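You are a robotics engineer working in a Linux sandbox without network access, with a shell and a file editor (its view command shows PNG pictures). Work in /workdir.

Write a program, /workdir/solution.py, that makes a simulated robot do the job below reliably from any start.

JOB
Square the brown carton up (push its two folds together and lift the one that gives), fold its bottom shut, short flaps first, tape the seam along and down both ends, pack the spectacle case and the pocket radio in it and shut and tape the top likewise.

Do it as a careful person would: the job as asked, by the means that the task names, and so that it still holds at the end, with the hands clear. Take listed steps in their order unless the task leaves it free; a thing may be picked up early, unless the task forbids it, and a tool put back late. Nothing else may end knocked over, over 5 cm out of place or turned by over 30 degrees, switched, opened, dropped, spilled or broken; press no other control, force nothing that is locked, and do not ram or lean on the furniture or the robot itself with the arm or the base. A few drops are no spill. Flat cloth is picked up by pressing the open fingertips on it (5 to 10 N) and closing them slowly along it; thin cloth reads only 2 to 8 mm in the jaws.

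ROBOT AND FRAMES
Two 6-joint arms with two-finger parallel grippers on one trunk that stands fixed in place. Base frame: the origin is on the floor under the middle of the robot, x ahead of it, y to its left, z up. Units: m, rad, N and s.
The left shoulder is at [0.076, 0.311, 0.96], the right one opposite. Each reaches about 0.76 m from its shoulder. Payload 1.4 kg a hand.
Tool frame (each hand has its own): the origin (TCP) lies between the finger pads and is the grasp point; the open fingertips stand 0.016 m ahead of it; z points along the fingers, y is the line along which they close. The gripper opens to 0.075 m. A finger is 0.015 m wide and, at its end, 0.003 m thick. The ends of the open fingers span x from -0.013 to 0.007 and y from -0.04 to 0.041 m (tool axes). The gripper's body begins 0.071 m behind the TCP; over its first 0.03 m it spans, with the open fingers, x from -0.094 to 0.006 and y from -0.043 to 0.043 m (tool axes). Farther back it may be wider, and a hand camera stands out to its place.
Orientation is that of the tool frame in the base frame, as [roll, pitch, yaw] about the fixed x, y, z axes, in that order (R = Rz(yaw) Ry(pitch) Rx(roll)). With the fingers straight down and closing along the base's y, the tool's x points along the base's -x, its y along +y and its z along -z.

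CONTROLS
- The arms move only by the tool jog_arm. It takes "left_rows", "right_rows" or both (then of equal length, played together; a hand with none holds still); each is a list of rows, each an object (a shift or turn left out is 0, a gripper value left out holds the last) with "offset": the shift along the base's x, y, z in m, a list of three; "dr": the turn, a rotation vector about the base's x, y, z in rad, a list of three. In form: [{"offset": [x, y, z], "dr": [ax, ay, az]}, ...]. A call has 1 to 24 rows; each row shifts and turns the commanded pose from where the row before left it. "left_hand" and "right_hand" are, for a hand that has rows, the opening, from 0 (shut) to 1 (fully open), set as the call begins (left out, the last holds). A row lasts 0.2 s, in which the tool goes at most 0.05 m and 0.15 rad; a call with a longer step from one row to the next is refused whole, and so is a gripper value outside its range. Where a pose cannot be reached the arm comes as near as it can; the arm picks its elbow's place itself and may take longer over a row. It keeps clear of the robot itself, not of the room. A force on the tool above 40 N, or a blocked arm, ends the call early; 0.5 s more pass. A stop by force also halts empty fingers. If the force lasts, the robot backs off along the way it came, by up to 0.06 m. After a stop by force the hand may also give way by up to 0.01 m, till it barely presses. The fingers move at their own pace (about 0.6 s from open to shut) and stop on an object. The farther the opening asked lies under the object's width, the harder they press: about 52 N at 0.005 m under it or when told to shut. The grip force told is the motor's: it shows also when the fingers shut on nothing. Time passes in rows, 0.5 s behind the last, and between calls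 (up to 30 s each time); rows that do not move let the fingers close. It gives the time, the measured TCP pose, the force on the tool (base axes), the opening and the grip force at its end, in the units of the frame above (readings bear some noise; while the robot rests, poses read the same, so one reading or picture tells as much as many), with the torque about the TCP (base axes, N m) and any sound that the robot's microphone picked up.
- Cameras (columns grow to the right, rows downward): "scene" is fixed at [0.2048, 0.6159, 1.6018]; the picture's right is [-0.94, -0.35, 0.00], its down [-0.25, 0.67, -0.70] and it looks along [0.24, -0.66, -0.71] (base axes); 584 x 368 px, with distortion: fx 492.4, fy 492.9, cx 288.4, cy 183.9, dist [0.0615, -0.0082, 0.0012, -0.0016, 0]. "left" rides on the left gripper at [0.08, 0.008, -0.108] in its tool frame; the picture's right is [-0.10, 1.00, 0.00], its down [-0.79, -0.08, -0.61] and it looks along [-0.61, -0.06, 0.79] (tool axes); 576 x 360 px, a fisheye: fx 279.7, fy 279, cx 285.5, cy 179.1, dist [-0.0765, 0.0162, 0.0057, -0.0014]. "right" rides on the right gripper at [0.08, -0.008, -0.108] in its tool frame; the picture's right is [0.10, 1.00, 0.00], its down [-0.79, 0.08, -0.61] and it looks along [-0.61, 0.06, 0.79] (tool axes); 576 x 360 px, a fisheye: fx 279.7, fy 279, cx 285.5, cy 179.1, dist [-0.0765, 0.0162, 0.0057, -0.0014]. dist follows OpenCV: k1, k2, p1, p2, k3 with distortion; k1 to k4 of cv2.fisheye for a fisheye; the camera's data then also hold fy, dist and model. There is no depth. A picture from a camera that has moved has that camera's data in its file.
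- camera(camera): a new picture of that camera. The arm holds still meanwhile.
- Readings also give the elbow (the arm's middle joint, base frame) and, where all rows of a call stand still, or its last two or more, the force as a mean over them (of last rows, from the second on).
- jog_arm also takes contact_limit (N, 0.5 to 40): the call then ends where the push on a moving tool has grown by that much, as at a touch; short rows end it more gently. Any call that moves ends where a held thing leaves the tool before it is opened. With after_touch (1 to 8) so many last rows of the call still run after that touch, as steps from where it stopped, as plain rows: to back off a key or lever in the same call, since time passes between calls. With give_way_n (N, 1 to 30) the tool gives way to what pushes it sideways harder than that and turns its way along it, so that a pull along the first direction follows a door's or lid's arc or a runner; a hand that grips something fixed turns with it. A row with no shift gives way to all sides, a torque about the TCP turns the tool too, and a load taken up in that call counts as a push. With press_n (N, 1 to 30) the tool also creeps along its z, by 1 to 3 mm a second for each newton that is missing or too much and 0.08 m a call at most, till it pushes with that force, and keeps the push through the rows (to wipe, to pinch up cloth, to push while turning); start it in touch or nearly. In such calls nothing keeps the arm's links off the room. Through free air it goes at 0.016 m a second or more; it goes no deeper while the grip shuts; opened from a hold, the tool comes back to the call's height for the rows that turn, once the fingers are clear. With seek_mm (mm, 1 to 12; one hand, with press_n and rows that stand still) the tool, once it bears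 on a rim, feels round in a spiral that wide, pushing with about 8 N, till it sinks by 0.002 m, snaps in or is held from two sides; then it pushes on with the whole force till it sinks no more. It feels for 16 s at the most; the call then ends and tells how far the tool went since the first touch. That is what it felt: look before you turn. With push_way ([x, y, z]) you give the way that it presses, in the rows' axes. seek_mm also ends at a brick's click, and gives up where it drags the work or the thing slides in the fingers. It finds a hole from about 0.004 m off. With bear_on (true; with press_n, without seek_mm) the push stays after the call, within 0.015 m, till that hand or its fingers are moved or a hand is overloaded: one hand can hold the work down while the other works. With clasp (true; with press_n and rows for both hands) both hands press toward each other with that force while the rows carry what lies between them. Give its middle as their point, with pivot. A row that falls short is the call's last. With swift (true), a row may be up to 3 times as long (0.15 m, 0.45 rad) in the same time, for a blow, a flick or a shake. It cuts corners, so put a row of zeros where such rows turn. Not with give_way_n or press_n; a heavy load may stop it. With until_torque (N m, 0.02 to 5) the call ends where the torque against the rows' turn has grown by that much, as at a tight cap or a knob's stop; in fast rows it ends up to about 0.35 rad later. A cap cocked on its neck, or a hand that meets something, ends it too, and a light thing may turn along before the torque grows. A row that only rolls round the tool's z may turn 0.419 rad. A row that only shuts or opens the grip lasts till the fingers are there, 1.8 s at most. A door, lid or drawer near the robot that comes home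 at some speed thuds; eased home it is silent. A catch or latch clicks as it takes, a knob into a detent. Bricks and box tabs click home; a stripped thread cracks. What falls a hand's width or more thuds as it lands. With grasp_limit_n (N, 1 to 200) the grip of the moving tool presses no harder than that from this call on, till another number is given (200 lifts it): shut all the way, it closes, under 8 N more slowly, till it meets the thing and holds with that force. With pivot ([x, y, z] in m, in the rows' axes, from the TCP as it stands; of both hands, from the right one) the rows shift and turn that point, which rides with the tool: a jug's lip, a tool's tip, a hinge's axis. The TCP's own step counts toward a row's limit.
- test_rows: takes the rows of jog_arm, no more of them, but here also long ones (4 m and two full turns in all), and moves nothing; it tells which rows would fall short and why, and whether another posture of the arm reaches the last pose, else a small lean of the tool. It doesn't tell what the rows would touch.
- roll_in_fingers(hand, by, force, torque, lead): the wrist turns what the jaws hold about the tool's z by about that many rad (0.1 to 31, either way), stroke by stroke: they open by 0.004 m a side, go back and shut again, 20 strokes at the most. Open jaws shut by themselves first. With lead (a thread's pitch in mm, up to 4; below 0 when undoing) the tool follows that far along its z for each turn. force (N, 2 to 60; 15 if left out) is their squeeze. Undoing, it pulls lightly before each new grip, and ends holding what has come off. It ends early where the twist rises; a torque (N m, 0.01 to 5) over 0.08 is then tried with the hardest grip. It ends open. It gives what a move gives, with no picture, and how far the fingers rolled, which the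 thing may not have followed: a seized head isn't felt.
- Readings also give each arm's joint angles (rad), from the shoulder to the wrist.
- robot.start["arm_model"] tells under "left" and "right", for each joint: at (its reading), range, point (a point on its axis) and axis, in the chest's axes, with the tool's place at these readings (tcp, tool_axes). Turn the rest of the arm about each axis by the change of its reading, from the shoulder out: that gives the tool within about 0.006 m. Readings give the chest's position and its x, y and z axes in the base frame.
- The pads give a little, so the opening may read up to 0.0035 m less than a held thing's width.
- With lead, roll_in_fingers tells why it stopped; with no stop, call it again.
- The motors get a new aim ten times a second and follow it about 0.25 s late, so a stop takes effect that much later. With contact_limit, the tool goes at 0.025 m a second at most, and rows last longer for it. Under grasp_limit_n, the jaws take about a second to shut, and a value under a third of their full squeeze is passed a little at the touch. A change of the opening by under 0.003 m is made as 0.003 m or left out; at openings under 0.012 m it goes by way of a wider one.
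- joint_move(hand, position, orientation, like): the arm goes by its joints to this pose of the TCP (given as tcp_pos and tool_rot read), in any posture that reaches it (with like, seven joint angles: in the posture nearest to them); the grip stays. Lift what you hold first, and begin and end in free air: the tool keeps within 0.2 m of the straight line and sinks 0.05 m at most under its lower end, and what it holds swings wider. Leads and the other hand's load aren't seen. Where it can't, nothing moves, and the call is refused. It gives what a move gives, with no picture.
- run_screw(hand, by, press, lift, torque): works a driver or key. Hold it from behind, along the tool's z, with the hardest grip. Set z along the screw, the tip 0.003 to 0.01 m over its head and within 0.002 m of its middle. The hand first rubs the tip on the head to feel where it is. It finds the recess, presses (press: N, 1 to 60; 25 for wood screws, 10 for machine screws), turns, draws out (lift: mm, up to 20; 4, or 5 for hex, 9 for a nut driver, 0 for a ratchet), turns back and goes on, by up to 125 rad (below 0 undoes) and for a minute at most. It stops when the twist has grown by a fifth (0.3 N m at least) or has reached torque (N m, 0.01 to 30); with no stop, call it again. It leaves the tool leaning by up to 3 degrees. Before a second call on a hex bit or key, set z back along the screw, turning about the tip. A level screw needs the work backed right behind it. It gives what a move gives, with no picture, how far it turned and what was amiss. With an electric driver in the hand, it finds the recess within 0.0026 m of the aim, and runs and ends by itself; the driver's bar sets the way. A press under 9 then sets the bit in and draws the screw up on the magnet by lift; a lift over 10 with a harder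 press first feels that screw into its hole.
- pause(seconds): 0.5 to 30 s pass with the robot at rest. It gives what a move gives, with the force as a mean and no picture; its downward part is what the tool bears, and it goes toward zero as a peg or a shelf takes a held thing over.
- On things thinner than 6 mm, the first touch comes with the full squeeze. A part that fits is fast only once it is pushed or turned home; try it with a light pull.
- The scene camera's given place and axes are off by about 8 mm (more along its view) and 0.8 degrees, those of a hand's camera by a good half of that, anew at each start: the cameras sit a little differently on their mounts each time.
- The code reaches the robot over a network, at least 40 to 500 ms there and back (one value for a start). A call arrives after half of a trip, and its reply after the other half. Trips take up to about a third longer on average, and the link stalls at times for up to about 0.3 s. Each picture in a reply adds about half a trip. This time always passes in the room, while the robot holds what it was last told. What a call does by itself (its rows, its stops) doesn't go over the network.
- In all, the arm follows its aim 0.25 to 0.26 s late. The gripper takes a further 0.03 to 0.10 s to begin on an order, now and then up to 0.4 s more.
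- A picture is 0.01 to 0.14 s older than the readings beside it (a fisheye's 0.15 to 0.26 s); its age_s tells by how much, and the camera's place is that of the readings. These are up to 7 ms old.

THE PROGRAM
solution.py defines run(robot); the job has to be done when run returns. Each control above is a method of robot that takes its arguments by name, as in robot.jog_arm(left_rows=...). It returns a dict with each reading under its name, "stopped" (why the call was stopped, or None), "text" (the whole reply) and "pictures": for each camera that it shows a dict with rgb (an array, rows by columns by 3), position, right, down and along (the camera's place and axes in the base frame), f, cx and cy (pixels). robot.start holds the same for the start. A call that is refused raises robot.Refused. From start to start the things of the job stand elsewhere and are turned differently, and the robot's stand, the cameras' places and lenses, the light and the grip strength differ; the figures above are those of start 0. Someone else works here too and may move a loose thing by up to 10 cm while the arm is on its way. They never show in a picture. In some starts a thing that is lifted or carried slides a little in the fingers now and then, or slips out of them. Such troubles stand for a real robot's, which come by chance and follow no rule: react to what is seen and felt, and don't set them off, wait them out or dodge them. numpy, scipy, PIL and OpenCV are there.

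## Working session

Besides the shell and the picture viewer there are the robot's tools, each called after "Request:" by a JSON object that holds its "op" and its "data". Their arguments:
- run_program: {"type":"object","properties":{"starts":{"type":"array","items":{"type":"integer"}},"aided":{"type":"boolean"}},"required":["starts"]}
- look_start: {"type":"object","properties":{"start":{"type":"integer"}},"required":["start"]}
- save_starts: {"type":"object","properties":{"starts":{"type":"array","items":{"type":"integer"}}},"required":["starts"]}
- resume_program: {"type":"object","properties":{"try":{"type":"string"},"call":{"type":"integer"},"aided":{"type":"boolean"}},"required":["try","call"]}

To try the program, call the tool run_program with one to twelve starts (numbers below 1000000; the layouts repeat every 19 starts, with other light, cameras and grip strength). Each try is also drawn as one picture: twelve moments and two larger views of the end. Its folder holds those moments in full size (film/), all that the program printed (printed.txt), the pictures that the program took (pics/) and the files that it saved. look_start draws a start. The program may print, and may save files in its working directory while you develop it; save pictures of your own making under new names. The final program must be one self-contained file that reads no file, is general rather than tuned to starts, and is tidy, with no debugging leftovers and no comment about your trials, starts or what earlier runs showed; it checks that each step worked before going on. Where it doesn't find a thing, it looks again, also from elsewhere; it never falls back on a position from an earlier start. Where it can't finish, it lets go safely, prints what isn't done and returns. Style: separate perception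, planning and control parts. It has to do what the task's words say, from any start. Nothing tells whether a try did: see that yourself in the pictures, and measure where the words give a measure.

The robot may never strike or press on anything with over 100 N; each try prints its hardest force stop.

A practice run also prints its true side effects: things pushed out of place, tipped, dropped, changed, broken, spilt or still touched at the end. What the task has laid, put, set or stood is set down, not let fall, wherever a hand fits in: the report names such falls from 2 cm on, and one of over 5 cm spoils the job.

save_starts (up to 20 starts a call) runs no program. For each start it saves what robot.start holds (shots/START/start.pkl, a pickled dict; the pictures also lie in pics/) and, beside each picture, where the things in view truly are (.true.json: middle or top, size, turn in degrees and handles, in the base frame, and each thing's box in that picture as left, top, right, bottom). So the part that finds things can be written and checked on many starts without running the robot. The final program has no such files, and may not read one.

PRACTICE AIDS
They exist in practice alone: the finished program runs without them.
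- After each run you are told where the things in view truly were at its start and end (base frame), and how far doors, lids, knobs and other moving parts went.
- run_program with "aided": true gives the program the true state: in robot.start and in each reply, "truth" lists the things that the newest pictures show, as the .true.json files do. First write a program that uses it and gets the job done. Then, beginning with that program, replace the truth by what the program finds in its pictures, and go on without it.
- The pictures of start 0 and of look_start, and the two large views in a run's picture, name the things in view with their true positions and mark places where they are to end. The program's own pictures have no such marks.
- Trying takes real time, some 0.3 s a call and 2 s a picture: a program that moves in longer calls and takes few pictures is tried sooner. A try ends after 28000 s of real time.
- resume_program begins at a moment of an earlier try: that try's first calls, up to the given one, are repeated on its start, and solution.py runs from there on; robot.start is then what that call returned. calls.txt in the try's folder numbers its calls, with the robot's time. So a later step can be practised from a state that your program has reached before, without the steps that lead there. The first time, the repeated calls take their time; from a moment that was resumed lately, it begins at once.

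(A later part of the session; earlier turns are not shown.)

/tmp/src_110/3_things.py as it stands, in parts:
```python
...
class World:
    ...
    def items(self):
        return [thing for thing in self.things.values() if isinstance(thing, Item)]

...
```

```bash
cd /workdir; cat dev/src/6_control.py; sed -n '420,580p' dev/src/7_skills.py
```

```text
# ======================================================================================================================
# Control
# ======================================================================================================================
class Arms:
    """Drives the soft arms. Their commands lead the aims by what the wanted force, the load and friction take."""
    MOST_BIAS, MOST_LEAD = np.array([0.04, 0.04, 0.04, 0.1, 0.1, 0.1]), 0.115

    def __init__(self, robot, calibration):
        self.robot, self.calibration, self.reading = robot, calibration, robot.start
        self.command = {hand: read_pose(self.reading, hand) for hand in HANDS}
        self.aim = {hand: Aim(*self.pose(hand), at=ZERO) for hand in HANDS}
        self.bias = {hand: np.zeros(6) for hand in HANDS}
        self.load = {hand: None for hand in HANDS}
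        self.sounds = ''

    def pose(self, hand):
        offsets, shift = self.calibration.offsets(hand)
        tcp, axes = ARMS[hand].pose(read_joints(self.reading, hand) + offsets)
        return tcp + shift, axes

    def point(self, hand, at=TIP):
        tcp, axes = self.pose(hand)
        return tcp + axes @ at

    def joints(self, hand):
        return ARMS[hand].solve(*self.pose(hand))[0]

    def gap(self, hand):
        return self.reading[hand + '_finger_gap']

    def grips(self, hand, kind):
        """Whether the fingers are as far apart as such a thing is wide, or a little more if it sits askew."""
        return -0.006 < self.gap(hand) - kind.width < 0.2 * kind.width + 0.002

    def shape(self, hand, gap=0.0):
        """Spheres round the hand and what it carries, in the tool frame."""
        return self.load[hand].shape() if self.load[hand] else hand_spheres(max(gap, self.gap(hand)))

    def spheres(self, hand):
        return ARMS[hand].spheres(self.joints(hand), self.shape(hand))

    def held(self, hand):
        return self.load[hand].held(*self.pose(hand))

    def call(self, control, **arguments):
        try:
            reply = getattr(self.robot, control)(**arguments)
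        except self.robot.Refused as refusal:
            raise Trouble(f'the robot refused a call: {refusal}') from None
        if 'left_tcp_pos' in reply:
            self.reading = reply
        self.sounds += str(reply.get('heard', ''))
        return reply

    def wait(self, seconds):
        self.call('pause', seconds=seconds)

    def relax(self, hand):
        """Makes the pose that the hand is in its command."""
        self.command[hand] = read_pose(self.reading, hand)
        self.call('joint_move', hand=hand, position=list(self.reading[hand + '_tcp_pos']),
                  orientation=list(self.reading[hand + '_tool_rot']), like=list(self.reading[hand + '_joint angles']))

    def follow(self, paths, step, **options):
        """Takes the commands of the hands through their lists of poses, in rows of at most `step`."""
        rows = {hand: [] for hand in paths}
        last = {hand: self.command[hand] for hand in paths}
        for poses in zip(*paths.values()):
            moves = [(to[0] - at[0], turn_between(at[1], to[1])) for at, to in zip(last.values(), poses)]
            count = int(max(max(norm(shift) / step, norm(turn) / 0.145) for shift, turn in moves)) + 1
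            for hand, (shift, turn) in zip(paths, moves):
                rows[hand] += [{'offset': (shift / count).tolist(), 'dr': (turn / count).tolist()}] * count
            last = dict(zip(paths, poses))
        for first in range(0, max(map(len, rows.values())), 24):
            reply = self.call('jog_arm', **{hand + '_rows': rows[hand][first:first + 24] for hand in rows}, **options)
            if reply['stopped']:
                self.command = {hand: read_pose(self.reading, hand) for hand in HANDS}
                raise Trouble(reply['stopped'])
            if any('out of reach' in key for key in reply):
                for hand in paths:
                    self.relax(hand)
                raise Trouble('a pose was out of reach')
        self.command.update(last)

    def lead(self, hand, aim):
        """The command that brings the tool to an aim."""
        arm, load = ARMS[hand], self.load[hand]
        offsets, shift = self.calibration.offsets(hand)
        q = arm.solve(*aim.moved(-shift).pose())[0]
        ahead = self.bias[hand] - offsets + arm.lead(q, aim.at, aim.bearable(hand, self.MOST_LEAD).force)
        if load:
            ahead = ahead + arm.lead(q, load.in_tool(load.kind.MASS_CENTRE), load.kind.WEIGHT * UP)
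        return arm.pose(np.clip(q + ahead, arm.LOW + 0.01, arm.HIGH - 0.01))

    def send(self, aims, step=0.02, **options):
        """Moves each hand through its list of aims. Gives how far each is off its last aim."""
        self.aim.update({hand: path[-1] for hand, path in aims.items()})
        self.follow({hand: [self.lead(hand, aim) for aim in path] for hand, path in aims.items()}, step, **options)
        return {hand: self.point(hand, path[-1].at) - path[-1].point for hand, path in aims.items()}

    def learn(self, hand, excused=ZERO):
        """Takes most of the hand's error into its commands, but for the part that is due to what it touches."""
        wanted = ARMS[hand].solve(*self.aim[hand].moved(excused).pose())[0]
        self.bias[hand] = np.clip(self.bias[hand] + 0.7 * (wanted - self.joints(hand)), -self.MOST_BIAS, self.MOST_BIAS)

    def sweep(self, aims_at, values, step=0.02):
        """Moves the hands through the aims that a function gives them for each of the values."""
        stations = [aims_at(value) for value in values]
        return self.send({hand: [aims[hand] for aims in stations] for hand in stations[0]}, step)

    def track(self, aims_at, values, step=0.02, feel=ZERO):
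        """Sweeps and learns; in the direction `feel` the hands' places are left to what they touch."""
        errors = self.sweep(aims_at, values, step)
        for hand, error in errors.items():
            self.learn(hand, feel * (error @ feel))
        return errors

    def reach(self, aims, step=0.02, within=0.003):
        """Goes straight to one aim for each hand, in free air, and trims."""
        for _ in range(3):
            errors = self.track(lambda _: aims, range(2), step)
            if max(norm(error) for error in errors.values()) < within:
                break

    def grip(self, hand, gap, rows=5, **options):
        self.follow({hand: [self.command[hand]] * rows}, 0.01, **{hand + '_hand': gap / OPEN}, **options)

    def travel(self, hand, aim, boxes, gap=None):
        """Goes to an aim round the boxes and the other arm, slowly where they are near. The fingers go to `gap`."""
        arm, here, shape, other = ARMS[hand], self.joints(hand), self.shape(hand, gap or 0.0), self.spheres(OTHER[hand])
        goal, margin = arm.solve(*aim.pose())
        way = route(arm, here, goal, shape, boxes, other)
        if margin < 0 or way is None:
            raise Trouble(f'the {hand} hand finds no way to {aim.point.round(2)}')
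        joints = np.vstack([np.linspace(first, last, 150) for first, last in zip([here, *way], way)])
        tcp, axes = arm.pose(joints)
        moves = np.maximum(norm(np.diff(tcp, axis=0)), 0.3 * norm(turn_between(axes[:-1], axes[1:])))
        free = room(arm.spheres(joints[1:], shape), boxes, other).min(-1)
        rows = np.cumsum(moves / np.clip(0.55 * free, 0.014, 0.037))
        path = [Aim(tcp[k], axes[k], at=ZERO) for k in np.searchsorted(rows, np.arange(1, rows[-1]))]
        self.bias[hand] = np.zeros(6)
        self.send({hand: path + [aim]}, 0.048, **({} if gap is None else {hand + '_hand': gap / OPEN}))


class Roller:
    """Runs the tape gun's roller over a carton by feel. `felt` is how far the carton has proved to be off its place."""

    def __init__(self, arms, seam):
        self.arms, self.seam, self.felt, self.error = arms, seam, ZERO, ZERO

    def roll(self, *stations, feel=ZERO, step=0.01, heed=0.008):
        """Rolls through the stations, feeling for the carton in the direction `feel`. Gives the sounds on the way."""
        def aims_at(station):
            aim = self.seam.rolling(*station)
            return {'right': aim.moved(self.felt, aim.force)}

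        self.arms.sounds = ''
        self.error = self.arms.track(aims_at, stations * (2 if len(stations) == 1 else 1), step, feel)['right']
        self.felt = np.clip(self.felt + feel * np.clip(self.error @ feel, -heed, heed), -0.025, 0.025)
        note('roll', stations[-1], self.error @ self.seam.carton.axes, self.felt @ self.seam.carton.axes, np.degrees(turn_between(self.seam.rolling(*stations[-1]).axes, self.arms.pose('right')[1]) @ self.seam.carton.axes).round(), (self.arms.reading['right_force'] @ self.seam.carton.axes).round(), self.arms.sounds)
        if norm(self.error) > 0.045:
            raise Trouble('the roller has left its way')
        return self.arms.sounds

    def roll_each(self, stations, **options):
        return ''.join(self.roll(station, **options) for station in stations)


class Eyes:
    """Takes the pictures and keeps the world up to date with them."""

    def __init__(self, arms, world):
        self.arms, self.world, self.calibration, self.tints = arms, world, arms.calibration, {}

    def view(self, name, picture, reading):
        joints = {hand: read_joints(reading, hand) for hand in HANDS}
        shapes = {hand: hand_spheres(reading[hand + '_finger_gap']) for hand in HANDS}
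        robot = np.vstack([ARMS[hand].spheres(joints[hand], shapes[hand]) for hand in HANDS])
        view = View(name, picture, joints.get(name), robot, self.tints.get(name))
        self.tints[name] = view.tint
        return self.calibration.correct(view)

    def shoot(self, names=HANDS + ('scene',)):
        self.arms.wait(0.5)
        return [self.view(name, self.arms.call('camera', camera=name)['pictures'][name], self.arms.reading)
                for name in names]

    def first_views(self):
        """New views and those from the start; the open fingers in them tell where the hands' cameras sit."""
        start = self.arms.robot.start
        views = self.shoot()
        views += [self.view(name, picture, start) for name, picture in start['pictures'].items()]
        for hand in HANDS:
            self.calibration.mount[hand] = mount_shift(hand, [view for view in views if view.name == hand])
        return [self.calibration.correct(view) for view in views]

    def survey(self, views):
        """Looks for all things anywhere on the table. Tells whether those of the job were found."""
        things = [search(views, Carton(0.48, -0.2, -90, corner=2), (0.2, 0.35, 90))[0],
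                  search(views, Gun(0.48, -0.45, 0), (0.2, 0.45, 180))[0]]
        for view in views:
            if view.name in HANDS:
                align(view, things)
        sightings = self.calibration.fit(views, things, [], (14, 10, 7, 5, 3, 3))
        self.calibration.learn(sightings[0])
        things = [sighting.thing for sighting in sightings]
        views = [self.calibration.correct(view) for view in views]
        radio = search(views, Radio(0.48, 0.15, 0), (0.2, 0.3, 90))[0]
        things += [radio, search(views, Case(radio.x, radio.y, radio.yaw), (0.2, 0.2, 90))[0]]
        sightings = self.calibration.fit(views, things, [])
        self.calibration.learn(sightings[0])
        carton, gun, radio, case = (sighting.thing for sighting in sightings)
        tray = search(views, Tray(*(radio.place + case.place)[:2] / 2, case.yaw), (0.06, 0.06, 30))[0]
        leaflet = search(views, Leaflet(0.7, -0.15, -90), (0.18, 0.3, 40))[0]
        carton = carton.at(carton.place, wrap(carton.yaw + 90, 180) - 90)
        for thing in (carton, gun.at(gun.place, wrap(gun.yaw)), radio, case, tray, leaflet):
            self.world.put(thing)
        self.world.front = table_edge(views, np.array([0.05, -0.5, 0]), heading(0), 0.6 * heading(90))[0]
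        corner = np.array([self.world.front + 0.02, tray.y + 0.62, 0])
        self.world.left = table_edge(views, corner, heading(-90), 0.15 * heading(0))[1]
        note('survey', [s.agreement for s in sightings], self.world.things, self.world.front, self.world.left)
        return all(sighting.agreement > 0.42 for sighting in sightings)

    def sighting(self, views, guess, screens, spread=None):
        """Fits a thing to the views, after a search within a spread if one is given."""
        views = [self.calibration.correct(view) for view in views]
        guess = search(views, guess, spread, screens)[0] if spread else guess
        return self.calibration.fit(views, [guess], screens, (20, 14, 9, 6, 4, 3))[0]

    def locate(self, name, views, wary=False):
        """Fits a thing where it should be, else near there, in each state that it may be in. Tells if it was found.

        It takes more proof that the thing has another side up; in a wary look also that it is elsewhere.
        """
        def credit(sighting):
            return sighting.worth + 0.06 * (sighting.thing.axes[2] @ expected.axes[2] > 0.7)

        expected, screens, found = self.world.things[name], self.world.surroundings(name), []
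        screens += self.world.carton.parts() if name != Carton.name else []
        screens += [box for hand in HANDS if self.arms.load[hand] for box in self.arms.held(hand).parts()]
        states = (expected, *self.world.otherwise[name])
        for guesses, spread in ((states, None), (dict.fromkeys([*states, *expected.fallen()]), expected.roaming)):
            found += [self.sighting(views, guess, screens, spread) for guess in guesses]
            best = max(found, key=credit)
            note('locate', name, found[-len(guesses):])
            if best.worth > 0.78:
                break
        if best.worth < (0.72 if wary and best.thing.apart(expected) >= 0.02 else 0.55):
            return False
        self.calibration.learn(best)
        self.world.put(best.thing)
        return True

    def locate_load(self, hand, views):
        """Finds how a thing sits in the fingers. Tells whether it was seen."""
        reaches = (30, 20, 14, 9, 6, 4, 3)
        held, agreement, _, _ = self.calibration.fit(views, [self.arms.held(hand)], self.world.obstacles(), reaches)[0]
        tcp, axes = self.arms.pose(hand)
        note('load', agreement, (tcp - held.centre) @ held.axes - self.arms.load[hand].point, np.degrees(turn_between(held.axes.T @ axes, self.arms.load[hand].axes)))
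        if agreement > 0.5:
            self.arms.load[hand] = Grasp(held.kind, (tcp - held.centre) @ held.axes, held.axes.T @ axes)
        return agreement > 0.5


        packing, grasp = self.packing, self.arms.load['left']
        self.approach(Carton.name, lambda carton: ({'left': grasp.on(packing.way(carton)[0], 0.05)}, None), None)
        over, within, there = packing.way(self.world.carton)
        for aim in (grasp.on(over), grasp.on(within), grasp.on(there, 0.055)):
            self.arms.reach({'left': aim}, within=0.004)
        self.set_down(over, within, there)

    def set_down(self, over, within, there):
        """Lays the item in the left hand down in the carton, and takes the hand out along a packing's way."""
        grasp = self.arms.load['left']
        self.lay('left', there, grasp)
        self.world.put(replace(there, lean=0.0), *there.fallen())
        self.arms.send({'left': [grasp.on(within), grasp.on(over)]})

    def stand_anew(self, item):
        """Takes an item that has fallen into the carton up again, and stands it there."""
        carton, boxes = self.world.carton, self.world.surroundings(item.name)
        self.slipped.discard(item.name)
        self.packing = packing = max(PACKINGS[type(item)], key=lambda packing: packing.ease(packing.way(carton), boxes))
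        grasp, (over, within, there) = packing.grasp, packing.way(carton)
        lying = packing.retaking(item, carton)
        self.stand_by('right', carton)
        self.go({'left': grasp.on(over)}, item.width + 0.016)
        for aim in (grasp.on(over), grasp.on(within), grasp.on(lying, 0.055)):
            self.arms.reach({'left': aim}, within=0.004)
        self.pick_up('left', grasp, lying, grasp)
        self.set_down(over, within, there)

    def draw_to_berth(self, item):
        """Draws an item that lies in the carton to its berth under a fingertip."""
        hand, aim = drawing_for(item, self.world.carton, self.world.surroundings(item.name))
        self.stand_by(OTHER[hand], self.world.carton)
        self.go({hand: aim(0).moved(0.14 * UP)}, 0.0)
        for up in (0.14, 0.07, 0.012):
            self.arms.reach({hand: aim(0).moved(up * UP)}, within=0.005)
        for share in (0, 0.25, 0.5, 0.75, 1, 1):
            self.arms.track(lambda _: {hand: aim(share).moved(ZERO, -4 * UP)}, range(2), 0.008, UP)
        self.arms.send({hand: [aim(1).moved(up * UP) for up in (0, 0.02, 0.14)]})
        self.world.put(item, *item.fallen())

    # --------------------------------------------------------------------------------------------------------- taping
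    def sight_gun(self):
        """Holds the tape gun beyond the carton's right end and looks how it sits in the fingers."""
        carton = self.world.carton
        self.go({'right': Seam(carton, self.arms.load['right']).rolling(0.19, 0.05, 80)})
        for back, aside, up in ((0.08, 0.0, 0.2), (0.05, -0.08, 0.16), (0.12, 0.05, 0.25)):
            eye = carton.top - back * carton.along + aside * carton.across + up * UP
            target = carton.top + 0.17 * carton.along + 0.1 * UP
            self.go({'left': viewpoint('left', target, eye, self.world.obstacles(), self.arms.spheres('right'))}, OPEN)
            if self.eyes.locate_load('right', self.eyes.shoot(('left', 'scene'))):
                return
        raise Trouble('the tape gun is not to be seen in the fingers')

    def press_shut(self):
        """Presses both long flaps down with the left hand's open fingers, and keeps them there."""
        self.approach(Carton.name, lambda carton: ({'left': Seam(carton).pressing(0.075)}, None), 0.05)
        arms, carton, seam = self.arms, self.world.carton, Seam(self.world.carton)
        arms.reach({'left': seam.pressing(0.055)})
        for up, force in ((0.04, 1), (0.025, 5), (0.007, 8)):
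            arms.send({'left': [seam.pressing(up, -force * UP)] * 2}, 0.01)
        error = arms.send({'left': [seam.pressing(0.003, 1.5 * seam.along - 11 * UP).bearable('left', 0.095)]})['left']
        note('pressing', error @ seam.carton.axes)
        away = seam.pressing(0.03).moved(-0.04 * seam.along)
        self.holding['left'] = [seam.pressing(0, -4 * UP), seam.pressing(0.02), away]
        self.world.put(carton.folded(dict.fromkeys(range(4), 90)), carton)
        if abs(error[2]) > 0.012:
            raise Trouble('the long flaps do not shut')

    def stick_tape(self, roller):
        """Sticks the tape low on the right end wall and draws it up, so that it is heard to come off the roll."""
        along, wall, low = roller.seam.along, Seam.WALL, Seam.LOW
        roller.roll((0.18, 0.03, 80), (0.17, -0.02, 80), step=0.02)
        for push in (4.5, 5.5, 6.5):
            roller.roll_each([(place, low, 80) for place in (0.155, 0.145, 0.135)], step=0.02)
            sounds = roller.roll_each([(wall, low, 80, -force) for force in (2, 3.5, push)], feel=along, step=0.007)
            sounds += roller.roll_each([(wall, up, 80, -push, 1) for up in (-0.035, -0.022)], feel=along)
            if 'rip' in sounds.rpartition('snap')[2]:
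                return
            roller.roll((wall, -0.022, 80), (0.155, -0.022, 80))
        raise Trouble('the tape does not stick')

    def start_tape(self, roller):
        """Takes the roller over the carton's right edge, higher if it hangs on that."""
        wall, over, felt, bias, sounds = Seam.WALL, Seam.OVER, roller.felt, self.arms.bias['right'], ''
        stations = [(wall, -0.015, 80, -4.5, 1), (wall, -0.006, 80, -2, 1), (wall, 0.005, 80, -1, 1),
                    (0.119, over + 0.001, 80, -1, 1), (0.11, over, 80, -1, 0), (0.104, over, 80, -1, -2),
                    (0.1, over, 80, -1, -4)]
        for attempt in range(3):
            roller.felt, self.arms.bias['right'] = felt + 0.008 * attempt * UP, bias
            sounds += roller.roll(*stations[2 * bool(attempt):], feel=UP)
            if roller.error @ roller.seam.along < 0.008:
                return sounds + roller.roll_each([(place, over, 79, -1, -6) for place in (0.085, 0.07)], feel=UP)
        raise Trouble('the roller does not get over the first edge')

    def run_tape(self, roller):
        """Draws the tape along the seam; the left hand makes way and holds the carton down from the side."""
        seam, over = roller.seam, Seam.OVER
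        steadying = Seam(self.world.carton, seam.grasp).steadying(self.world.surroundings())
        self.let_go('left')
        self.go({'left': steadying.moved(seam.aside)}, 0.0)
        dips = ((0.06, 70), (0.045, 61), (0.03, 52), (0.005, 45), (-0.02, 40), (-0.045, 37), (-0.07, 35))
        sounds = roller.roll_each([(place, over, dip, -1, -7) for place, dip in dips], feel=UP)
        self.arms.reach({'left': steadying.moved(0.02 * UP)}, within=0.01)
        self.arms.sweep(lambda force: {'left': steadying.moved(ZERO, -force * UP).bearable('left', 0.095)}, (2, 10),
                        step=0.01)
        self.holding['left'] = [steadying, steadying.moved(0.02 * UP), steadying.moved(seam.aside + 0.02 * UP)]
        sounds += roller.roll((-0.088, over, 33, -1, -5), feel=UP)
        return sounds + roller.roll((-0.105, over, 31, -1, -5), (-0.11, over, 30, -1, -2), feel=UP, heed=0)

    def end_tape(self, roller):
        """Takes the roller over the carton's left edge, further if it hangs on that, and down the end wall."""
        along, sounds = roller.seam.along, ''
        for _ in range(3):
            sounds += roller.roll((-0.122, 0.011, 30, -1, -1), (-0.132, 0.003, 29, -1, -1), (-0.131, -0.014, 28, 0, -1),
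                                  feel=UP, heed=0)
            if roller.error[2] < 0.012:
                pushes = ((-0.016, 3), (-0.018, 4.5), (-0.025, 4.5), (-0.035, 4.5))
                return sounds + roller.roll_each([(-Seam.WALL, up, 28, push, -1) for up, push in pushes], feel=along)
            roller.felt = roller.felt - 0.008 * along
        raise Trouble('the roller does not get over the second edge')

    def cut_tape(self, roller):
        """Tilts the tape gun on the left end wall till its blade cuts the tape. Gives the stations off that wall."""
        wall, low = Seam.WALL, Seam.LOW
        tilting = [(low, 28, 4.5)] + [(low, dip, 3.5) for dip in (36, 44, 52, 58)]
        for up, dip, push in [*tilting, (low + 0.012, 60, 2), (-0.02, 62, 1)]:
            if 'snap' in roller.roll((-wall, up, dip, push, -1), feel=roller.seam.along):
                return [(-wall, up, dip), (-wall - 0.012, up, dip)]
        if 'snap' in roller.roll((-wall, up, dip), (-0.15, -0.04, 60), (-0.16, 0.02, 60)):
            return [(-0.16, 0.02, 60)]
        raise Trouble('the tape is not cut')

    def tape(self):
        """Draws tape from the gun in the right hand up the carton's right end, along its seam and down its left end."""
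        self.sight_gun()
        self.press_shut()
        roller = Roller(self.arms, Seam(self.world.carton, self.arms.load['right']))
        self.stick_tape(roller)
        sounds = self.start_tape(roller) + self.run_tape(roller) + self.end_tape(roller)
        off_the_wall = self.cut_tape(roller)
        self.tape_laid = 'snap' not in sounds
        roller.roll(*off_the_wall)
        self.let_go('left')
        roller.roll((-0.15, -0.02, 50), (-0.15, 0.05, 50))
        if not self.tape_laid:
            raise Trouble('the tape has parted on the way')

    def is_taped(self):
        """Looks whether the flaps stay shut and tape covers the whole seam."""
        for offset in ((-0.17, 0.2, 0.24), (-0.08, 0.14, 0.3)):
            for hand in HANDS:
                self.go({hand: self.lookout(hand, self.world.carton, offset)})
            views = self.eyes.shoot()
            if self.eyes.locate(Carton.name, views):
                seen, taped = taped_spots([self.eyes.calibration.correct(view) for view in views], self.world.carton)
                note('taped', ''.join('T' if t else 'x' if s else '.' for s, t in zip(seen, taped)))
                if min(self.world.carton.flaps[NEAR:]) > 75 and taped.sum() >= max(seen.sum() - 1, 8):
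                    return True
        return False
```

```bash
cd /workdir; sed -n '/#229 t=/,/#504 t=/p' runs/111_start1007/detail.txt | cut -c1-220 | grep -v '^upend\|^attitude'; cat dev/src/2_robot.py | sed -n 1,105p
```

```text
#229 t=370 taping the bottom
place taping_place 0.791 (0.465 -0.108 -30.9) 0.793
  #235 look ok 0.73/5.7 0.73/5.7 tape(0.403 -0.613 33.9) ERR -17 -6 z0.764 y-0.1 t0 
gap 0.0218
  #252 look ok 0.81/5.4 C(0.463 -0.115 -31.4 up c88.1 [97, 87, 51, 49]) ERR -5 -7 z0.856 y-1.3 t90 c=87 b:95/99/52/51 t:-0/-0/1/-0
pressing [-2 0 -1]
roll (0.17 -0.02 80) [4 1 0] [0 0 0] (0 -1 1) (4 0 -3) 
roll (0.155 -0.045 80) [3 2 1] [0 0 0] (0 -1 -0) (4 3 -3) 
roll (0.145 -0.045 80) [1 0 0] [0 0 0] [0 0 0] (-4 -2 -6) 
roll (0.135 -0.045 80) [1 0 1] [0 0 0] [0 0 0] (1 2 -4) 
roll (0.125 -0.045 80 -2) [-2 -1 0] [-2 0 0] (-0 1 -0) (5 -0 -4) 
roll (0.125 -0.045 80 -3.5) [-2 -2 1] [-4 0 0] [0 0 0] (5 1 -4) rip
roll (0.125 -0.045 80 -4.5) [-1 -2 -1] [-5 0 0] [0 0 0] (3 -1 -6) 
roll (0.125 -0.035 80 -4.5 1) [1 0 0] [-4 0 0] (0 -1 -0) (5 -1 -6) 
roll (0.125 -0.022 80 -4.5 1) [0 1 3] [-4 0 0] [0 0 0] (3 -1 -5) rip
roll (0.1 0.012 80 -1 -4) [-17 -2 -9] [-4 0 -8] (-1 3 1) (4 0 1) rip
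roll (0.085 0.012 79 -1 -6) [-4 0 -2] [-4 0 -10] (0 1 0) (2 0 3) 
roll (0.07 0.012 79 -1 -6) [7 3 0] [-4 0 -9] (1 -1 -0) (3 0 4) 
steadying 0.71 (0.00452 0.0177 -57 56.1 59.2)
roll (0.06 0.012 70 -1 -7) [1 1 1] [-4 0 -8] [0 0 0] (2 0 4) rip
roll (0.045 0.012 61 -1 -7) [2 1 1] [-4 0 -8] [0 0 0] (1 -0 4) rip
roll (0.03 0.012 52 -1 -7) [1 0 1] [-4 0 -7] [0 0 0] (1 0 3) rip
roll (0.005 0.012 45 -1 -7) [-1 0 1] [-4 0 -5] [0 0 0] (1 1 3) rip
roll (-0.02 0.012 40 -1 -7) [-1 0 1] [-4 0 -4] [0 0 0] (1 1 4) rip
roll (-0.045 0.012 37 -1 -7) [-2 1 1] [-4 0 -3] [0 0 0] (2 0 1) rip
roll (-0.07 0.012 35 -1 -7) [-2 1 0] [-4 0 -3] (0 1 0) (0 -0 4) rip
roll (-0.088 0.012 33 -1 -5) [1 -1 2] [-4 0 -1] [0 0 0] [0 0 0] rip
roll (-0.11 0.012 30 -1 -2) [-3 2 1] [-4 0 -1] (-0 -0 1) (-0 1 -2) rip
roll (-0.131 -0.014 28 0 -1) [6 -8 -1] [-4 0 -1] (-1 -1 -1) (1 1 -2) 
roll (-0.125 -0.016 28 3 -1) [7 -7 1] [3 0 -1] (-1 -1 -1) (-3 0 -3) 
roll (-0.125 -0.018 28 4.5 -1) [9 -4 0] [11 0 -1] (-1 -1 -1) (-5 -0 -4) rip
roll (-0.125 -0.025 28 4.5 -1) [8 -1 1] [19 0 -1] [0 0 0] (-5 1 -3) 
roll (-0.125 -0.035 28 4.5 -1) [3 4 -1] [22 0 -1] (0 1 1) (-4 -0 -2) 
roll (-0.125 -0.045 28 4.5 -1) [0 4 -1] [22 0 -1] (0 1 1) (-5 -0 -2) 
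roll (-0.125 -0.045 36 3.5 -1) [1 0 -5] [23 0 -1] [0 0 0] (-5 1 -5) 
roll (-0.125 -0.045 44 3.5 -1) [2 -2 -3] [25 0 -1] [0 0 0] (-5 -3 -5) 
roll (-0.125 -0.045 52 3.5 -1) [-1 -3 -2] [24 0 -1] (-1 -0 1) (-3 -0 -8) snap
  #293 STOP stopped in row 5 (right hand): the arm was blocked; the commanded pose is now the measured one []
  #293 lead right 0.082 ['tape', 'roll', 'track', 'sweep'] [-0.   -0.   -0.01 -0.02 -0.02 -0.  ]
#293 TROUBLE ['seal', 'tape', 'roll', 'follow_']
  #301 look ok 0.89/5.5,0.90/5.6 C(0.474 -0.117 -25.0 up c87.2 [97, 87, 76, 55]) ERR -12 -3 z0.856 y-0.2 t90 c=87 b:95/98/90/90 t:-0/-0/1/0
  #317 look ok 0.84/4.7 C(0.476 -0.120 -25.6 up c87.6 [97, 87, 77, 68]) ERR -9 -6 z0.856 y-0.8 t90 c=87 b:95/98/90/90 t:-0/-/1/0
  #323 look ok 0.96/4.6 C(0.479 -0.121 -25.3 up c88.0 [97, 87, 82, 81]) ERR -6 -7 z0.856 y-0.4 t90 c=87 b:95/98/90/90 t:-0/-/1/0
STEP turning the carton over
#323 t=530 turning the carton over
place tipping_place 0.998 (0.429 -0.12 -78) 0.11
  #330 look ok 0.91/4.2 C(0.477 -0.119 -26.2 up c88.4 [97, 87, 85, 82]) ERR -9 -5 z0.856 y-1.4 t90 c=87 b:95/98/90/90 t:-0/-/1/0
clasp 0 0.076 [-4 -2 1] [9 -3 29]
clasp 0 0.0758 [-1 0 -1] [9 -4 30]
clasp 0.333 0.0757 [3 2 -1] [8 -1 32]
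clasp 0.667 0.0755 [2 1 -1] [4 0 36]
clasp 1 0.0748 [1 1 -1] [3 1 41]
clasp 1 0.0748 [2 1 -1] [3 0 40]
  #347 look ok 0.85/4.1,0.80/4.1 C(0.427 -0.116 -47.9 up c89.2 [97, 87, 81, 81]) ERR -10 -3 z0.856 y-1.4 t90 c=87 b:95/98/90/90 t:-0/-/1/1
  #353 look ok 0.82/4.3 C(0.425 -0.116 -47.7 up c88.1 [97, 87, 83, 83]) ERR -12 -3 z0.856 y-1.3 t90 c=87 b:95/98/90/90 t:-0/-0/1/1
clasp 0 0.112 [0 0 3] [0 4 31]
clasp 0 0.112 [0 -1 3] [3 2 29]
clasp 0.333 0.112 [-6 -2 -6] [3 2 30]
clasp 0.667 0.113 [-3 2 -6] [1 2 32]
clasp 1 0.113 [3 5 -6] [-3 4 32]
clasp 1 0.113 [3 3 -3] [-1 1 33]
  #370 look ok 0.88/4.2,0.83/4.2 C(0.430 -0.120 -76.6 up c86.8 [97, 88, 86, 87]) ERR -9 -5 z0.856 y-0.6 t90 c=87 b:95/98/90/90 t:-0/-0/1/1
  #376 look ok 0.89/4.2 C(0.428 -0.122 -76.5 up c86.8 [97, 89, 90, 87]) ERR -11 -7 z0.856 y-0.5 t90 c=87 b:95/98/90/90 t:-0/-0/1/-
  #383 lead left 0.074 ['persist', 'turn_over', 'clasp', 'sweep'] [-0.   -0.01 -0.   -0.01 -0.02  0.01]
clasp 0 0.109 [-2 -2 6] [-5 6 40]
  #384 lead left 0.073 ['persist', 'turn_over', 'clasp', 'sweep'] [-0.    0.01 -0.02  0.01 -0.01  0.02]
  #384 lead right 0.074 ['persist', 'turn_over', 'clasp', 'sweep'] [-0.02  0.04 -0.04  0.1   0.08 -0.1 ]
clasp 0 0.108 [3 -2 6] [2 -2 37]
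  #385 lead left 0.077 ['persist', 'turn_over', 'clasp', 'sweep'] [-0.    0.01 -0.02  0.02 -0.02  0.02]
  #385 lead right 0.072 ['persist', 'turn_over', 'clasp', 'sweep'] [-0.02  0.04 -0.04  0.1   0.1  -0.1 ]
clasp 0.02 0.108 [4 1 -3] [0 1 36]
  #386 lead left 0.086 ['persist', 'turn_over', 'clasp', 'sweep'] [ 0.    0.   -0.01  0.02 -0.04  0.01]
  #386 lead right 0.071 ['persist', 'turn_over', 'clasp', 'sweep'] [-0.02  0.04 -0.04  0.1   0.1  -0.1 ]
clasp 0.04 0.107 [-5 3 -13] [0 6 41]
  #387 lead left 0.099 ['persist', 'turn_over', 'clasp', 'sweep'] [ 0.   -0.01 -0.02 -0.   -0.04  0.01]
clasp 0.06 0.106 [-19 0 -20] [-2 7 44]
  #388 lead left 0.103 ['persist', 'turn_over', 'clasp', 'sweep'] [ 0.01 -0.02 -0.02 -0.04 -0.01  0.01]
clasp 0.125 0.107 [2 8 -7] [-1 5 42]
  #389 lead left 0.090 ['persist', 'turn_over', 'clasp', 'sweep'] [ 0.01 -0.02 -0.02 -0.06 -0.02  0.01]
clasp 0.25 0.108 [7 4 6] [-1 1 45]
  #390 lead left 0.084 ['persist', 'turn_over', 'clasp', 'sweep'] [-0.   -0.01 -0.02 -0.05 -0.03 -0.  ]
clasp 0.375 0.108 [0 1 -1] [2 2 47]
  #391 lead left 0.075 ['persist', 'turn_over', 'clasp', 'sweep'] [-0.   -0.01 -0.02 -0.05 -0.03 -0.01]
clasp 0.5 0.107 [0 -1 -1] [5 1 47]
clasp 0.625 0.108 [1 0 1] [4 -2 41]
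clasp 0.75 0.109 [0 -2 0] [4 -1 39]
clasp 0.875 0.109 [7 1 1] [3 -1 35]
clasp 1 0.109 [3 -2 4] [5 -2 35]
clasp 1 0.109 [5 -2 3] [6 -1 36]
  #401 look ok 0.93/4.0,0.83/4.0 C(0.460 -0.123 -82.7 ly c90.0 [0, 0, 0, 0]) ERR -10 -6 z0.813 y-0.4 t180 c=87 b:94/97/90/90 t:-0/-0/0/1
STEP standing it on its bottom
#401 t=638 standing it on its bottom
packing for (-0.24 -0.24 0.35 0.34 0.46 0.3)
packing for (-0.23 -0.23 0.49 0.3 0.23 0.08)
place packing_place 0.97 (0.417 -0.115 -55.1) -0.416
place upending_place 0.593 (0.465 -0.123 -83.3) 0.374
  #409 look ok 0.94/4.1 C(0.459 -0.121 -82.7 ly c90.0 [0, 0, 0, 0]) ERR -11 -4 z0.813 y-0.4 t180 c=87 b:94/97/90/90 t:-0/-0/0/1
  #428 look ok 0.80/4.7 C(0.415 -0.121 -53.4 up c90.0 [-1, 1, 1, 3]) ERR -8 -1 z0.782 y0.1 t90 c=87 b:94/96/90/90 t:-0/-0/-1/1
STEP packing the spectacle case
#428 t=685 packing the spectacle case
packing for (-0.24 -0.24 0.35 0.34 0.46 0.3)
packing for (-0.23 -0.23 0.49 0.3 0.23 0.08)
place packing_place 0.97 (0.417 -0.115 -55.1) 0.934
packing for (0.38 0.37 0.49 0.3 0.23 0.08)
  #434 look ok 0.87/9.1 spec(0.452 0.225 -91.8) ERR -4 5 z0.757 y-1.8 t0 
gap 0.055
gap 0.0523
  #451 look ok 0.89/5.4 C(0.417 -0.123 -53.5 up c90.0 [0, 5, 5, 10]) ERR -7 -3 z0.782 y0.0 t90 c=87 b:94/96/90/90 t:-0/-0/-1/1
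  #466 look ok 0.80/7.7,0.80/7.8 spec(0.463 -0.143 -54.8) ERR -6 -7 z0.760 y-1.8 t0 
STEP packing the pocket radio
#466 t=747 packing the pocket radio
packing for (-0.24 -0.24 0.35 0.34 0.46 0.3)
place packing_place 0.994 (0.426 -0.129 -54.9) 0.97
packing for (0.14 0.14 0.49 0.34 0.46 0.3)
  #473 look ok 1.07/7.8 pock(0.536 0.213 -95.2) ERR -6 -5 z0.770 y-2.2 t0 
gap 0.0296
  #487 look ok 0.84/5.1 C(0.425 -0.127 -54.5 up c90.1 [-1, 4, -2, 2]) ERR -3 -2 z0.782 y0.3 t90 c=87 b:90/90/90/90 t:-0/-0/-1/1
  #504 look ok 0.88/7.7,0.95/7.6,0.61/7.6 pock(0.425 -0.185 -51.8) ERR -4 -7 z0.773 y-1.8 t0 
STEP folding the top shut
#504 t=807 folding the top shut
# ======================================================================================================================
# The robot's model
# ======================================================================================================================
HANDS = ('left', 'right')
OTHER = {'left': 'right', 'right': 'left'}
SIDES = {'left': -1, 'right': 1}
OPEN = 0.075
TIP = np.array([-0.003, 0.0, 0.016])
TRUNK, MAST = span((-0.3, -0.39, 0), (0.163, 0.39, 0.893)), span((-0.08, -0.05, 0), (0.03, 0.05, 1.7))
BODY = [TRUNK, MAST] + [span((0.0, y - 0.06, 0), (0.12, y + 0.06, 1.03)) for y in (-0.3, 0.3)]


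class Arm:
    """Joints: a yaw, three pitches, the wrist's yaw and its roll. At zero the upper arm stands, the rest is level."""
    LOW = np.array([-2.58, -1.536, -1.25, -1.536, -1.5, -2.06])
    HIGH = np.array([2.58, 2.06, 1.483, 1.536, 1.5, 2.06])
    STIFFNESS = np.array([80.0, 80.0, 80.0, 10.0, 10.0, 10.0])
    SHOULDER, UPPER, FORE, WRIST = 0.02, 0.264, np.array([0.245, 0.0, 0.06]), 0.074
    FLANGE = np.array([[0.0, 0.0, 1.0], [0.0, 1.0, 0.0], [-1.0, 0.0, 0.0]])
    TCP = np.array([0.044, 0.0, 0.1663])
    LINK_RADII = np.array([0.036, 0.04, 0.04, 0.045, 0.05])

    def __init__(self, base):
        self.base = np.array(base)

    def chain(self, q):
        """The TCP, the tool's axes, and a point and the direction of each joint's axis."""
        plane = about(2, q[..., 0])
        upper, fore, link = (plane @ about(1, q[..., 1:k].sum(-1)) for k in (2, 3, 4))
        shoulder = self.base + self.SHOULDER * plane[..., 0]
        elbow = shoulder + self.UPPER * upper[..., 2]
        wrist = elbow + fore @ self.FORE
        flange = wrist + self.WRIST * link[..., 0]
        axes = link @ about(2, q[..., 4]) @ about(0, q[..., 5]) @ self.FLANGE
        points = np.stack([0 * shoulder + self.base, shoulder, elbow, wrist, flange, flange], -2)
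        ways = np.stack([plane[..., 2], plane[..., 1], plane[..., 1], plane[..., 1], link[..., 2], axes[..., 2]], -2)
        return flange + axes @ self.TCP, axes, points, ways

    def pose(self, q):
        return self.chain(q)[:2]

    def solve(self, tcp, axes):
        """The joint angles for a pose, and by how much they stay within their ranges."""
        flange = tcp - axes @ self.TCP - self.base
        yaw = np.arctan2(flange[..., 1], flange[..., 0])
        m = about(2, -yaw) @ axes @ self.FLANGE.T
        pitch = np.arctan2(-m[..., 2, 0], m[..., 0, 0])
        out = norm(flange[..., :2]) - self.SHOULDER - self.WRIST * np.cos(pitch)
        up = flange[..., 2] + self.WRIST * np.sin(pitch)
        a, b, c = self.UPPER, norm(self.FORE), np.hypot(out, up)
        bend = np.arccos(np.clip((c * c - a * a - b * b) / (2 * a * b), -1, 1))
        shoulder = np.arctan2(out, up) - np.arctan2(b * np.sin(bend), a + b * np.cos(bend))
        elbow = bend - np.pi / 2 + np.arctan2(self.FORE[2], self.FORE[0])
        q = np.stack([yaw, shoulder, elbow, wrap(pitch - shoulder - elbow, 2 * np.pi),
                      np.arcsin(np.clip(m[..., 1, 0], -1, 1)), np.arctan2(-m[..., 1, 2], m[..., 1, 1])], -1)
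        return q, np.minimum(np.minimum(q - self.LOW, self.HIGH - q).min(-1), 10 * (a + b - c))

    def lead(self, q, at, force):
        """How far the joints' aims must lie ahead of q for the tool's point `at` to push with a force."""
        tcp, axes, points, ways = self.chain(q)
        return np.cross(ways, (tcp + axes @ at)[..., None, :] - points) @ force / self.STIFFNESS

    def spheres(self, q, hand):
        """Spheres round the hand (given in its own frame) and the links, in the base frame."""
        tcp, axes, points, ways = self.chain(q)
        elbow, wrist = points[..., 2, :], points[..., 3, :]
        motor = points[..., 4, :] + 0.055 * ways[..., 4, :]
        links = np.stack([motor] + [wrist + (elbow - wrist) * t for t in np.linspace(0, 1, 4)], -2)
        centres = np.concatenate([tcp[..., None, :] + hand[:, :3] @ np.swapaxes(axes, -1, -2), links], -2)
        radii = np.broadcast_to(np.r_[hand[:, 3], self.LINK_RADII][:, None], centres.shape[:-1] + (1,))
        return np.concatenate([centres, radii], -1)


ARMS = {'left': Arm((0.06, 0.3, 0.96)), 'right': Arm((0.06, -0.3, 0.96))}


def read_pose(reading, hand):
    return np.array(reading[hand + '_tcp_pos']), Rotation.from_euler('xyz', reading[hand + '_tool_rot']).as_matrix()


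def read_joints(reading, hand):
    return ARMS[hand].solve(*read_pose(reading, hand))[0]


def hand_spheres(gap):
    """Spheres that fill the wedge-shaped fingers, the gripper's body and the camera on its stalk."""
    fingers = ((0.0, (-0.022, 0.003), 0.002, 0.003), (-0.02, (-0.043, -0.02, 0.002), 0.005, 0.005),
               (-0.04, (-0.065, -0.035, 0.0), 0.009, 0.008), (-0.058, (-0.083, -0.045, -0.007), 0.015, 0.014))
    spheres = [(x, side * (gap / 2 + y), z, r) for z, xs, y, r in fingers for x in xs for side in (-1, 1)]
    spheres += [(x, y, -0.085, 0.016) for x in (-0.08, -0.045, -0.008) for y in (-0.033, 0, 0.033)]
    spheres += [(-0.044, 0, z, 0.034) for z in (-0.12, -0.15, -0.18)]
    return np.array(spheres + [(0.09, 0, -0.118, 0.018), (0.06, 0, -0.12, 0.008), (0.03, 0, -0.12, 0.008)])


def tip_toward(axes, way):
    """The point of the shut fingertips that first meets a surface lying in that direction."""
    return TIP + np.array([0.005, 0.002, 0]) * np.clip(way @ axes / 0.25, -1, 1)


def camera_mount(hand):
    """The hand camera's place and its axes (right, down, along) in the tool frame."""
    side = SIDES[hand]
    return np.array([0.08, -0.008 * side, -0.108]), frame([-0.61, 0.06 * side, 0.79], [0.1 * side, 1, 0])
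```

```bash
cd /workdir; sed -n '288,298p' runs/111_start1007/calls.txt | cut -c1-700; grep -n "class Seam" -A62 dev/src/5_planning.py; grep -l "blocked" runs/*/detail.txt | head -30; ls runs/111_start1007/
```

```text
288 469.4 s jog_arm
289 470.6 s jog_arm
290 472.2 s jog_arm
291 473.9 s jog_arm
292 475.6 s jog_arm
293 477.7 s jog_arm
294 479.4 s pause
295 481.1 s jog_arm
296 482.8 s jog_arm
297 484.7 s jog_arm
298 485.9 s pause
519:class Seam:
520-    """The way of the tape over a standing carton, from its right end to its left.
521-
522-    A station is the roller's place along the carton and above its top, and the dip of the gun's nose.
523-    """
524-    WALL, OVER, LOW = END + Gun.ROLLER_RADIUS, Gun.ROLLER_RADIUS, -0.045
525-    START = [(0.175, -0.01, 80), (0.155, LOW, 80), (WALL, LOW, 80), (WALL, 0.0, 80), (0.07, OVER, 79)]
526-    MIDDLE = [(0.03, OVER, 52), (-0.02, OVER, 40)]
527-    FINISH = [(-0.07, OVER, 35), (-0.11, OVER, 30), (-WALL, -0.01, 28), (-WALL, LOW, 28), (-WALL, LOW, 56)]
528-    HOLDS = np.array([(0, 0.012, -64, 55, 64), (0, 0.024, -57, 55, 61), (-0.015, 0.031, -58, 58, 74),
529-                      (-0.028, 0.033, -57, 60, 75), (-0.01, 0.031, -52, 58, 61), (-0.026, 0.038, -52, 58, 66),
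530-                      (-0.02, 0.036, -50, 58, 60), (-0.028, 0.042, -50, 61, 68), (-0.04, 0.058, -43, 56, 57)])
531-
532-    def __init__(self, carton, grasp=TAPING):
533-        self.carton, self.along, self.grasp, self.aside = carton, carton.along, grasp, 0.05 * carton.across + 0.02 * UP
534-        self.tilt = np.interp(norm((carton.top - ARMS['left'].base) * [1, 1, 0]) + 0.3 * (carton.top[2] - 0.905),
535-                              [0.58, 0.7], [38, 60])
536-
537-    def rolling(self, along, up, dip, push=0.0, lift=0.0):
538-        gun = frame(-self.carton.across, self.along * cos(dip) - UP * sin(dip))
539-        return Aim(self.carton.top + along * self.along + up * UP, gun @ self.grasp.axes,
540-                   push * self.along + lift * UP, self.grasp.in_tool(Gun.ROLLER))
541-
542-    def pressing(self, up=0.0, force=ZERO):
543-        """The left hand's open fingers on both long flaps."""
544-        return Aim(self.carton.top - 0.025 * self.along + up * UP, tool(self.carton.yaw, self.tilt), force)
545-
546-    def swept(self, stations):
547-        """Spheres round the right arm and the gun at the stations."""
548-        q = ARMS['right'].solve(*poses_of([self.rolling(*station) for station in stations]))[0]
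549-        return ARMS['right'].spheres(q, self.grasp.shape()).reshape(-1, 4)
550-
551-    def ease(self, boxes):
552-        aims = [self.rolling(*station) for station in self.START + self.MIDDLE + self.FINISH]
553-        taping = ease('right', *poses_of(aims), [boxes] * len(aims), self.grasp.shape())
554-        pressing = ease('left', *poses_of([self.pressing(), self.pressing(0.07)]), [boxes] * 2, hand_spheres(0.05),
555-                        self.swept(self.START[:-1]))
556-        return min(taping.min(), pressing.min(), self.steadying_ease(boxes)(self.HOLDS).max() + 0.25)
557-
558-    def steadying_ease(self, boxes):
559-        """A function that rates holds on the top: rows of the tip's place along and across, swing, tilt and roll."""
560-        scenes, shape = [boxes + self.carton.hull()], hand_spheres(0)
561-        stations = ((ZERO, self.swept(self.FINISH)), (self.aside, self.swept(self.START[-1:] + self.MIDDLE)))
562-
563-        def rate(holds):
564-            points, axes = self.holds(holds)
565-            eases = [ease('left', (points + shift - axes @ TIP)[:, None], axes[:, None], scenes, shape, other)
566-                     for shift, other in stations]
567-            return np.minimum(np.min(eases, 0)[:, 0], 0.9) - np.abs(holds[:, :2]) @ [3, 10]
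568-
569-        return rate
570-
571-    def holds(self, holds):
572-        offsets = np.clip(holds[:, :2], [-0.055, 0], [0.055, 0.062])
573-        points = self.carton.top + offsets @ np.array([self.along, self.carton.across]) + 0.002 * UP
574-        return points, tool(self.carton.yaw + holds[:, 2], holds[:, 3], holds[:, 4])
575-
576-    def steadying(self, boxes):
577-        """Where the left fingertips can hold the carton down, near its middle and clear of the tape gun's finish."""
578-        rate = self.steadying_ease(boxes)
579-        best = maximise(rate, self.HOLDS[np.argmax(rate(self.HOLDS))], [0.02, 0.01, 8, 6, 15], 64, 8)[1]
580-        points, axes = self.holds(best[None])
581-        note('steadying', rate(best[None])[0], best)
runs/070_start15/detail.txt
runs/071_start15/detail.txt
runs/075_start15/detail.txt
runs/078_start16/detail.txt
runs/079_start16/detail.txt
runs/087_start45/detail.txt
runs/104_start57/detail.txt
runs/106_start65/detail.txt
runs/111_start1007/detail.txt
calls.txt
detail.txt
film
film.png
looks.pkl
pics
printed.txt
solution.py
state_0.pkl
state_204.pkl
state_229.pkl
state_323.pkl
state_401.pkl
state_428.pkl
state_466.pkl
state_504.pkl
state_6.pkl
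state_65.pkl
state_89.pkl
```

```bash
cd /workdir; cat > solution.py <<'E'
import numpy as np
from PIL import Image
def run(robot):
    s = robot.start
    print({k: v for k, v in s.items() if k not in ('pictures', 'truth', 'arm_model', 'text')})
    print(s.get('text', '')[:300])
    for c in ('scene', 'left', 'right'):
        robot.camera(camera=c)
E
```

```text
(no output)
```

Request:
{"op": "resume_program", "data": {"try": "111_start1007", "call": 292}}

```text
start 1007: the program ran to its end; ended at 476 s after 3 calls; force stops 0; side effects: carton back bottom is still touched; tape gun is still touched; picture: runs/112_start1007/film.png
truly, at the start (base frame, m): spectacle case middle [0.456, 0.22, 0.757], turned 0.0 degrees; brown carton inside top [0.486, -0.071, 0.813], turned -121.0 degrees; pocket radio middle [0.538, 0.217, 0.77], turned 86.0 degrees; brown carton right wall middle [0.425, -0.25, 0.739], turned to 2.0 degrees (shut 90.0, open 0.0); brown carton right bottom flap middle [0.357, -0.209, 0.739], turned to -0.0 degrees (shut 90.0, open 0.0); red tape gun middle [0.497, -0.593, 0.764], turned -3.0 degrees; brown carton back wall middle [0.443, -0.22, 0.746], turned to 178.0 degrees (shut 90.0, open 0.0); brown carton back bottom flap middle [0.371, -0.177, 0.746], turned to 0.0 degrees (shut 90.0, open 0.0); brown carton back top flap middle [0.515, -0.263, 0.746], turned to 0.0 degrees (shut 90.0, open 0.0); lost property tray middle [0.496, 0.218, 0.742], turned -2.0 degrees
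truly, at the end (base frame, m): spectacle case middle [0.456, 0.22, 0.757], turned 0.0 degrees; brown carton inside top [0.482, -0.113, 0.896], turned -25.0 degrees; pocket radio middle [0.538, 0.217, 0.77], turned 86.0 degrees; brown carton back bottom flap middle [0.504, -0.08, 0.902], turned to 90.5 degrees (shut 90.0, open 0.0); brown carton front bottom flap middle [0.466, -0.148, 0.902], turned to 90.4 degrees (shut 90.0, open 0.0); brown carton left bottom flap middle [0.417, -0.084, 0.895], turned to 95.0 degrees (shut 90.0, open 0.0); red tape gun middle [0.334, -0.031, 0.996], turned -28.0 degrees; brown carton back wall middle [0.52, -0.046, 0.856], turned to 92.6 degrees (shut 90.0, open 0.0); brown carton left wall middle [0.383, -0.067, 0.856], turned to 87.4 degrees (shut 90.0, open 0.0); brown carton back top flap middle [0.52, -0.046, 0.773], turned to 0.3 degrees (shut 90.0, open 0.0); brown carton left top flap middle [0.383, -0.067, 0.777], turned to -0.0 degrees (shut 90.0, open 0.0); lost property tray middle [0.496, 0.218, 0.742], turned -2.0 degrees; carton leaflet middle [0.827, -0.213, 0.868], turned -90.0 degrees
truly, parts that move: brown carton right wall turns from 90 (shut) to 0 (open) degrees: 2 at the start, 2 to 135 on the way, 87.4 at the end; brown carton right bottom flap turns from 90 (shut) to 0 (open) degrees: -0 at the start, -0.1 to 162.7 on the way, 98.5 at the end; brown carton back wall turns from 90 (shut) to 0 (open) degrees: 178 at the start, 45 to 178 on the way, 92.6 at the end; brown carton back bottom flap turns from 90 (shut) to 0 (open) degrees: 0 at the start, -9.3 to 90.5 on the way, 90.5 at the end; brown carton back top flap turns from 90 (shut) to 0 (open) degrees: 0 at the start, -1.1 to 1 on the way, 0.3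 at the end; brown carton left bottom flap turns from 90 (shut) to 0 (open) degrees: 0 at the start, 0 to 157.1 on the way, 95 at the end; brown carton front bottom flap turns from 90 (shut) to 0 (open) degrees: 0 at the start, -1.5 to 90.4 on the way, 90.4 at the end; brown carton left wall turns from 90 (shut) to 0 (open) degrees: 2 at the start, 2 to 135 on the way, 87.4 at the end
{'stopped': None, 'time': 475.6, 'left_tcp_pos': [0.4876, -0.0842, 0.9161], 'left_tool_rot': [-2.244, 0.431, 2.887], 'left_force': [0.7, -0.9, 8.3], 'left_ft_torque': [-0.04, -0.03, 0.04], 'left_finger_gap': 0.0, 'left_grasp_force': 25.8, 'left_joint angles': [0.513, 0.913, 0.0, 1.037, 0.522, 0.812, 0.326], 'left_elbow': [0.2591, 0.188, 1.1212], 'right_tcp_pos': [0.29, 0.0013, 1.061], 'right_tool_rot': [-1.717, 0.841, -0.763], 'right_force': [-2.1, 3.3, -8.3], 'right_ft_torque': [0.52, 0.68, 0.16], 'right_finger_gap': 0.0218, 'right_grasp_force': 51.7, 'right_joint angles': [1.054, -0.445, 0.0, 2.583, -0.469, 1.709, -0.712], 'right_elbow': [0.0139, -0.3809, 1.1981], "right joints allow a turn about the tool's z of": [2.793, -1.222], 'chest position': [-0.0, 0.0001, 0.96], 'chest axes': [[1.0, 0.0, 0.0001], [0.0, 1.0, -0.0001], [-0.0001, 0.0001, 1.0]], 'heard': 'snap'}
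time: 475.6
left_tcp_pos: [0.4876, -0.0842, 0.9161]
left_tool_rot: [-2.244, 0.431, 2.887]
left_force: [0.7, -0.9, 8.3]
left_ft_torque: [-0.04, -0.03, 0.04]
left_finger_gap: 0.0
left_grasp_force: 25.8
left_joint angles: [0.513, 0.913, 0.0, 1.037, 0.522, 0.812, 0.326]
left_elbow: [0.2591, 0.188, 1.121
```

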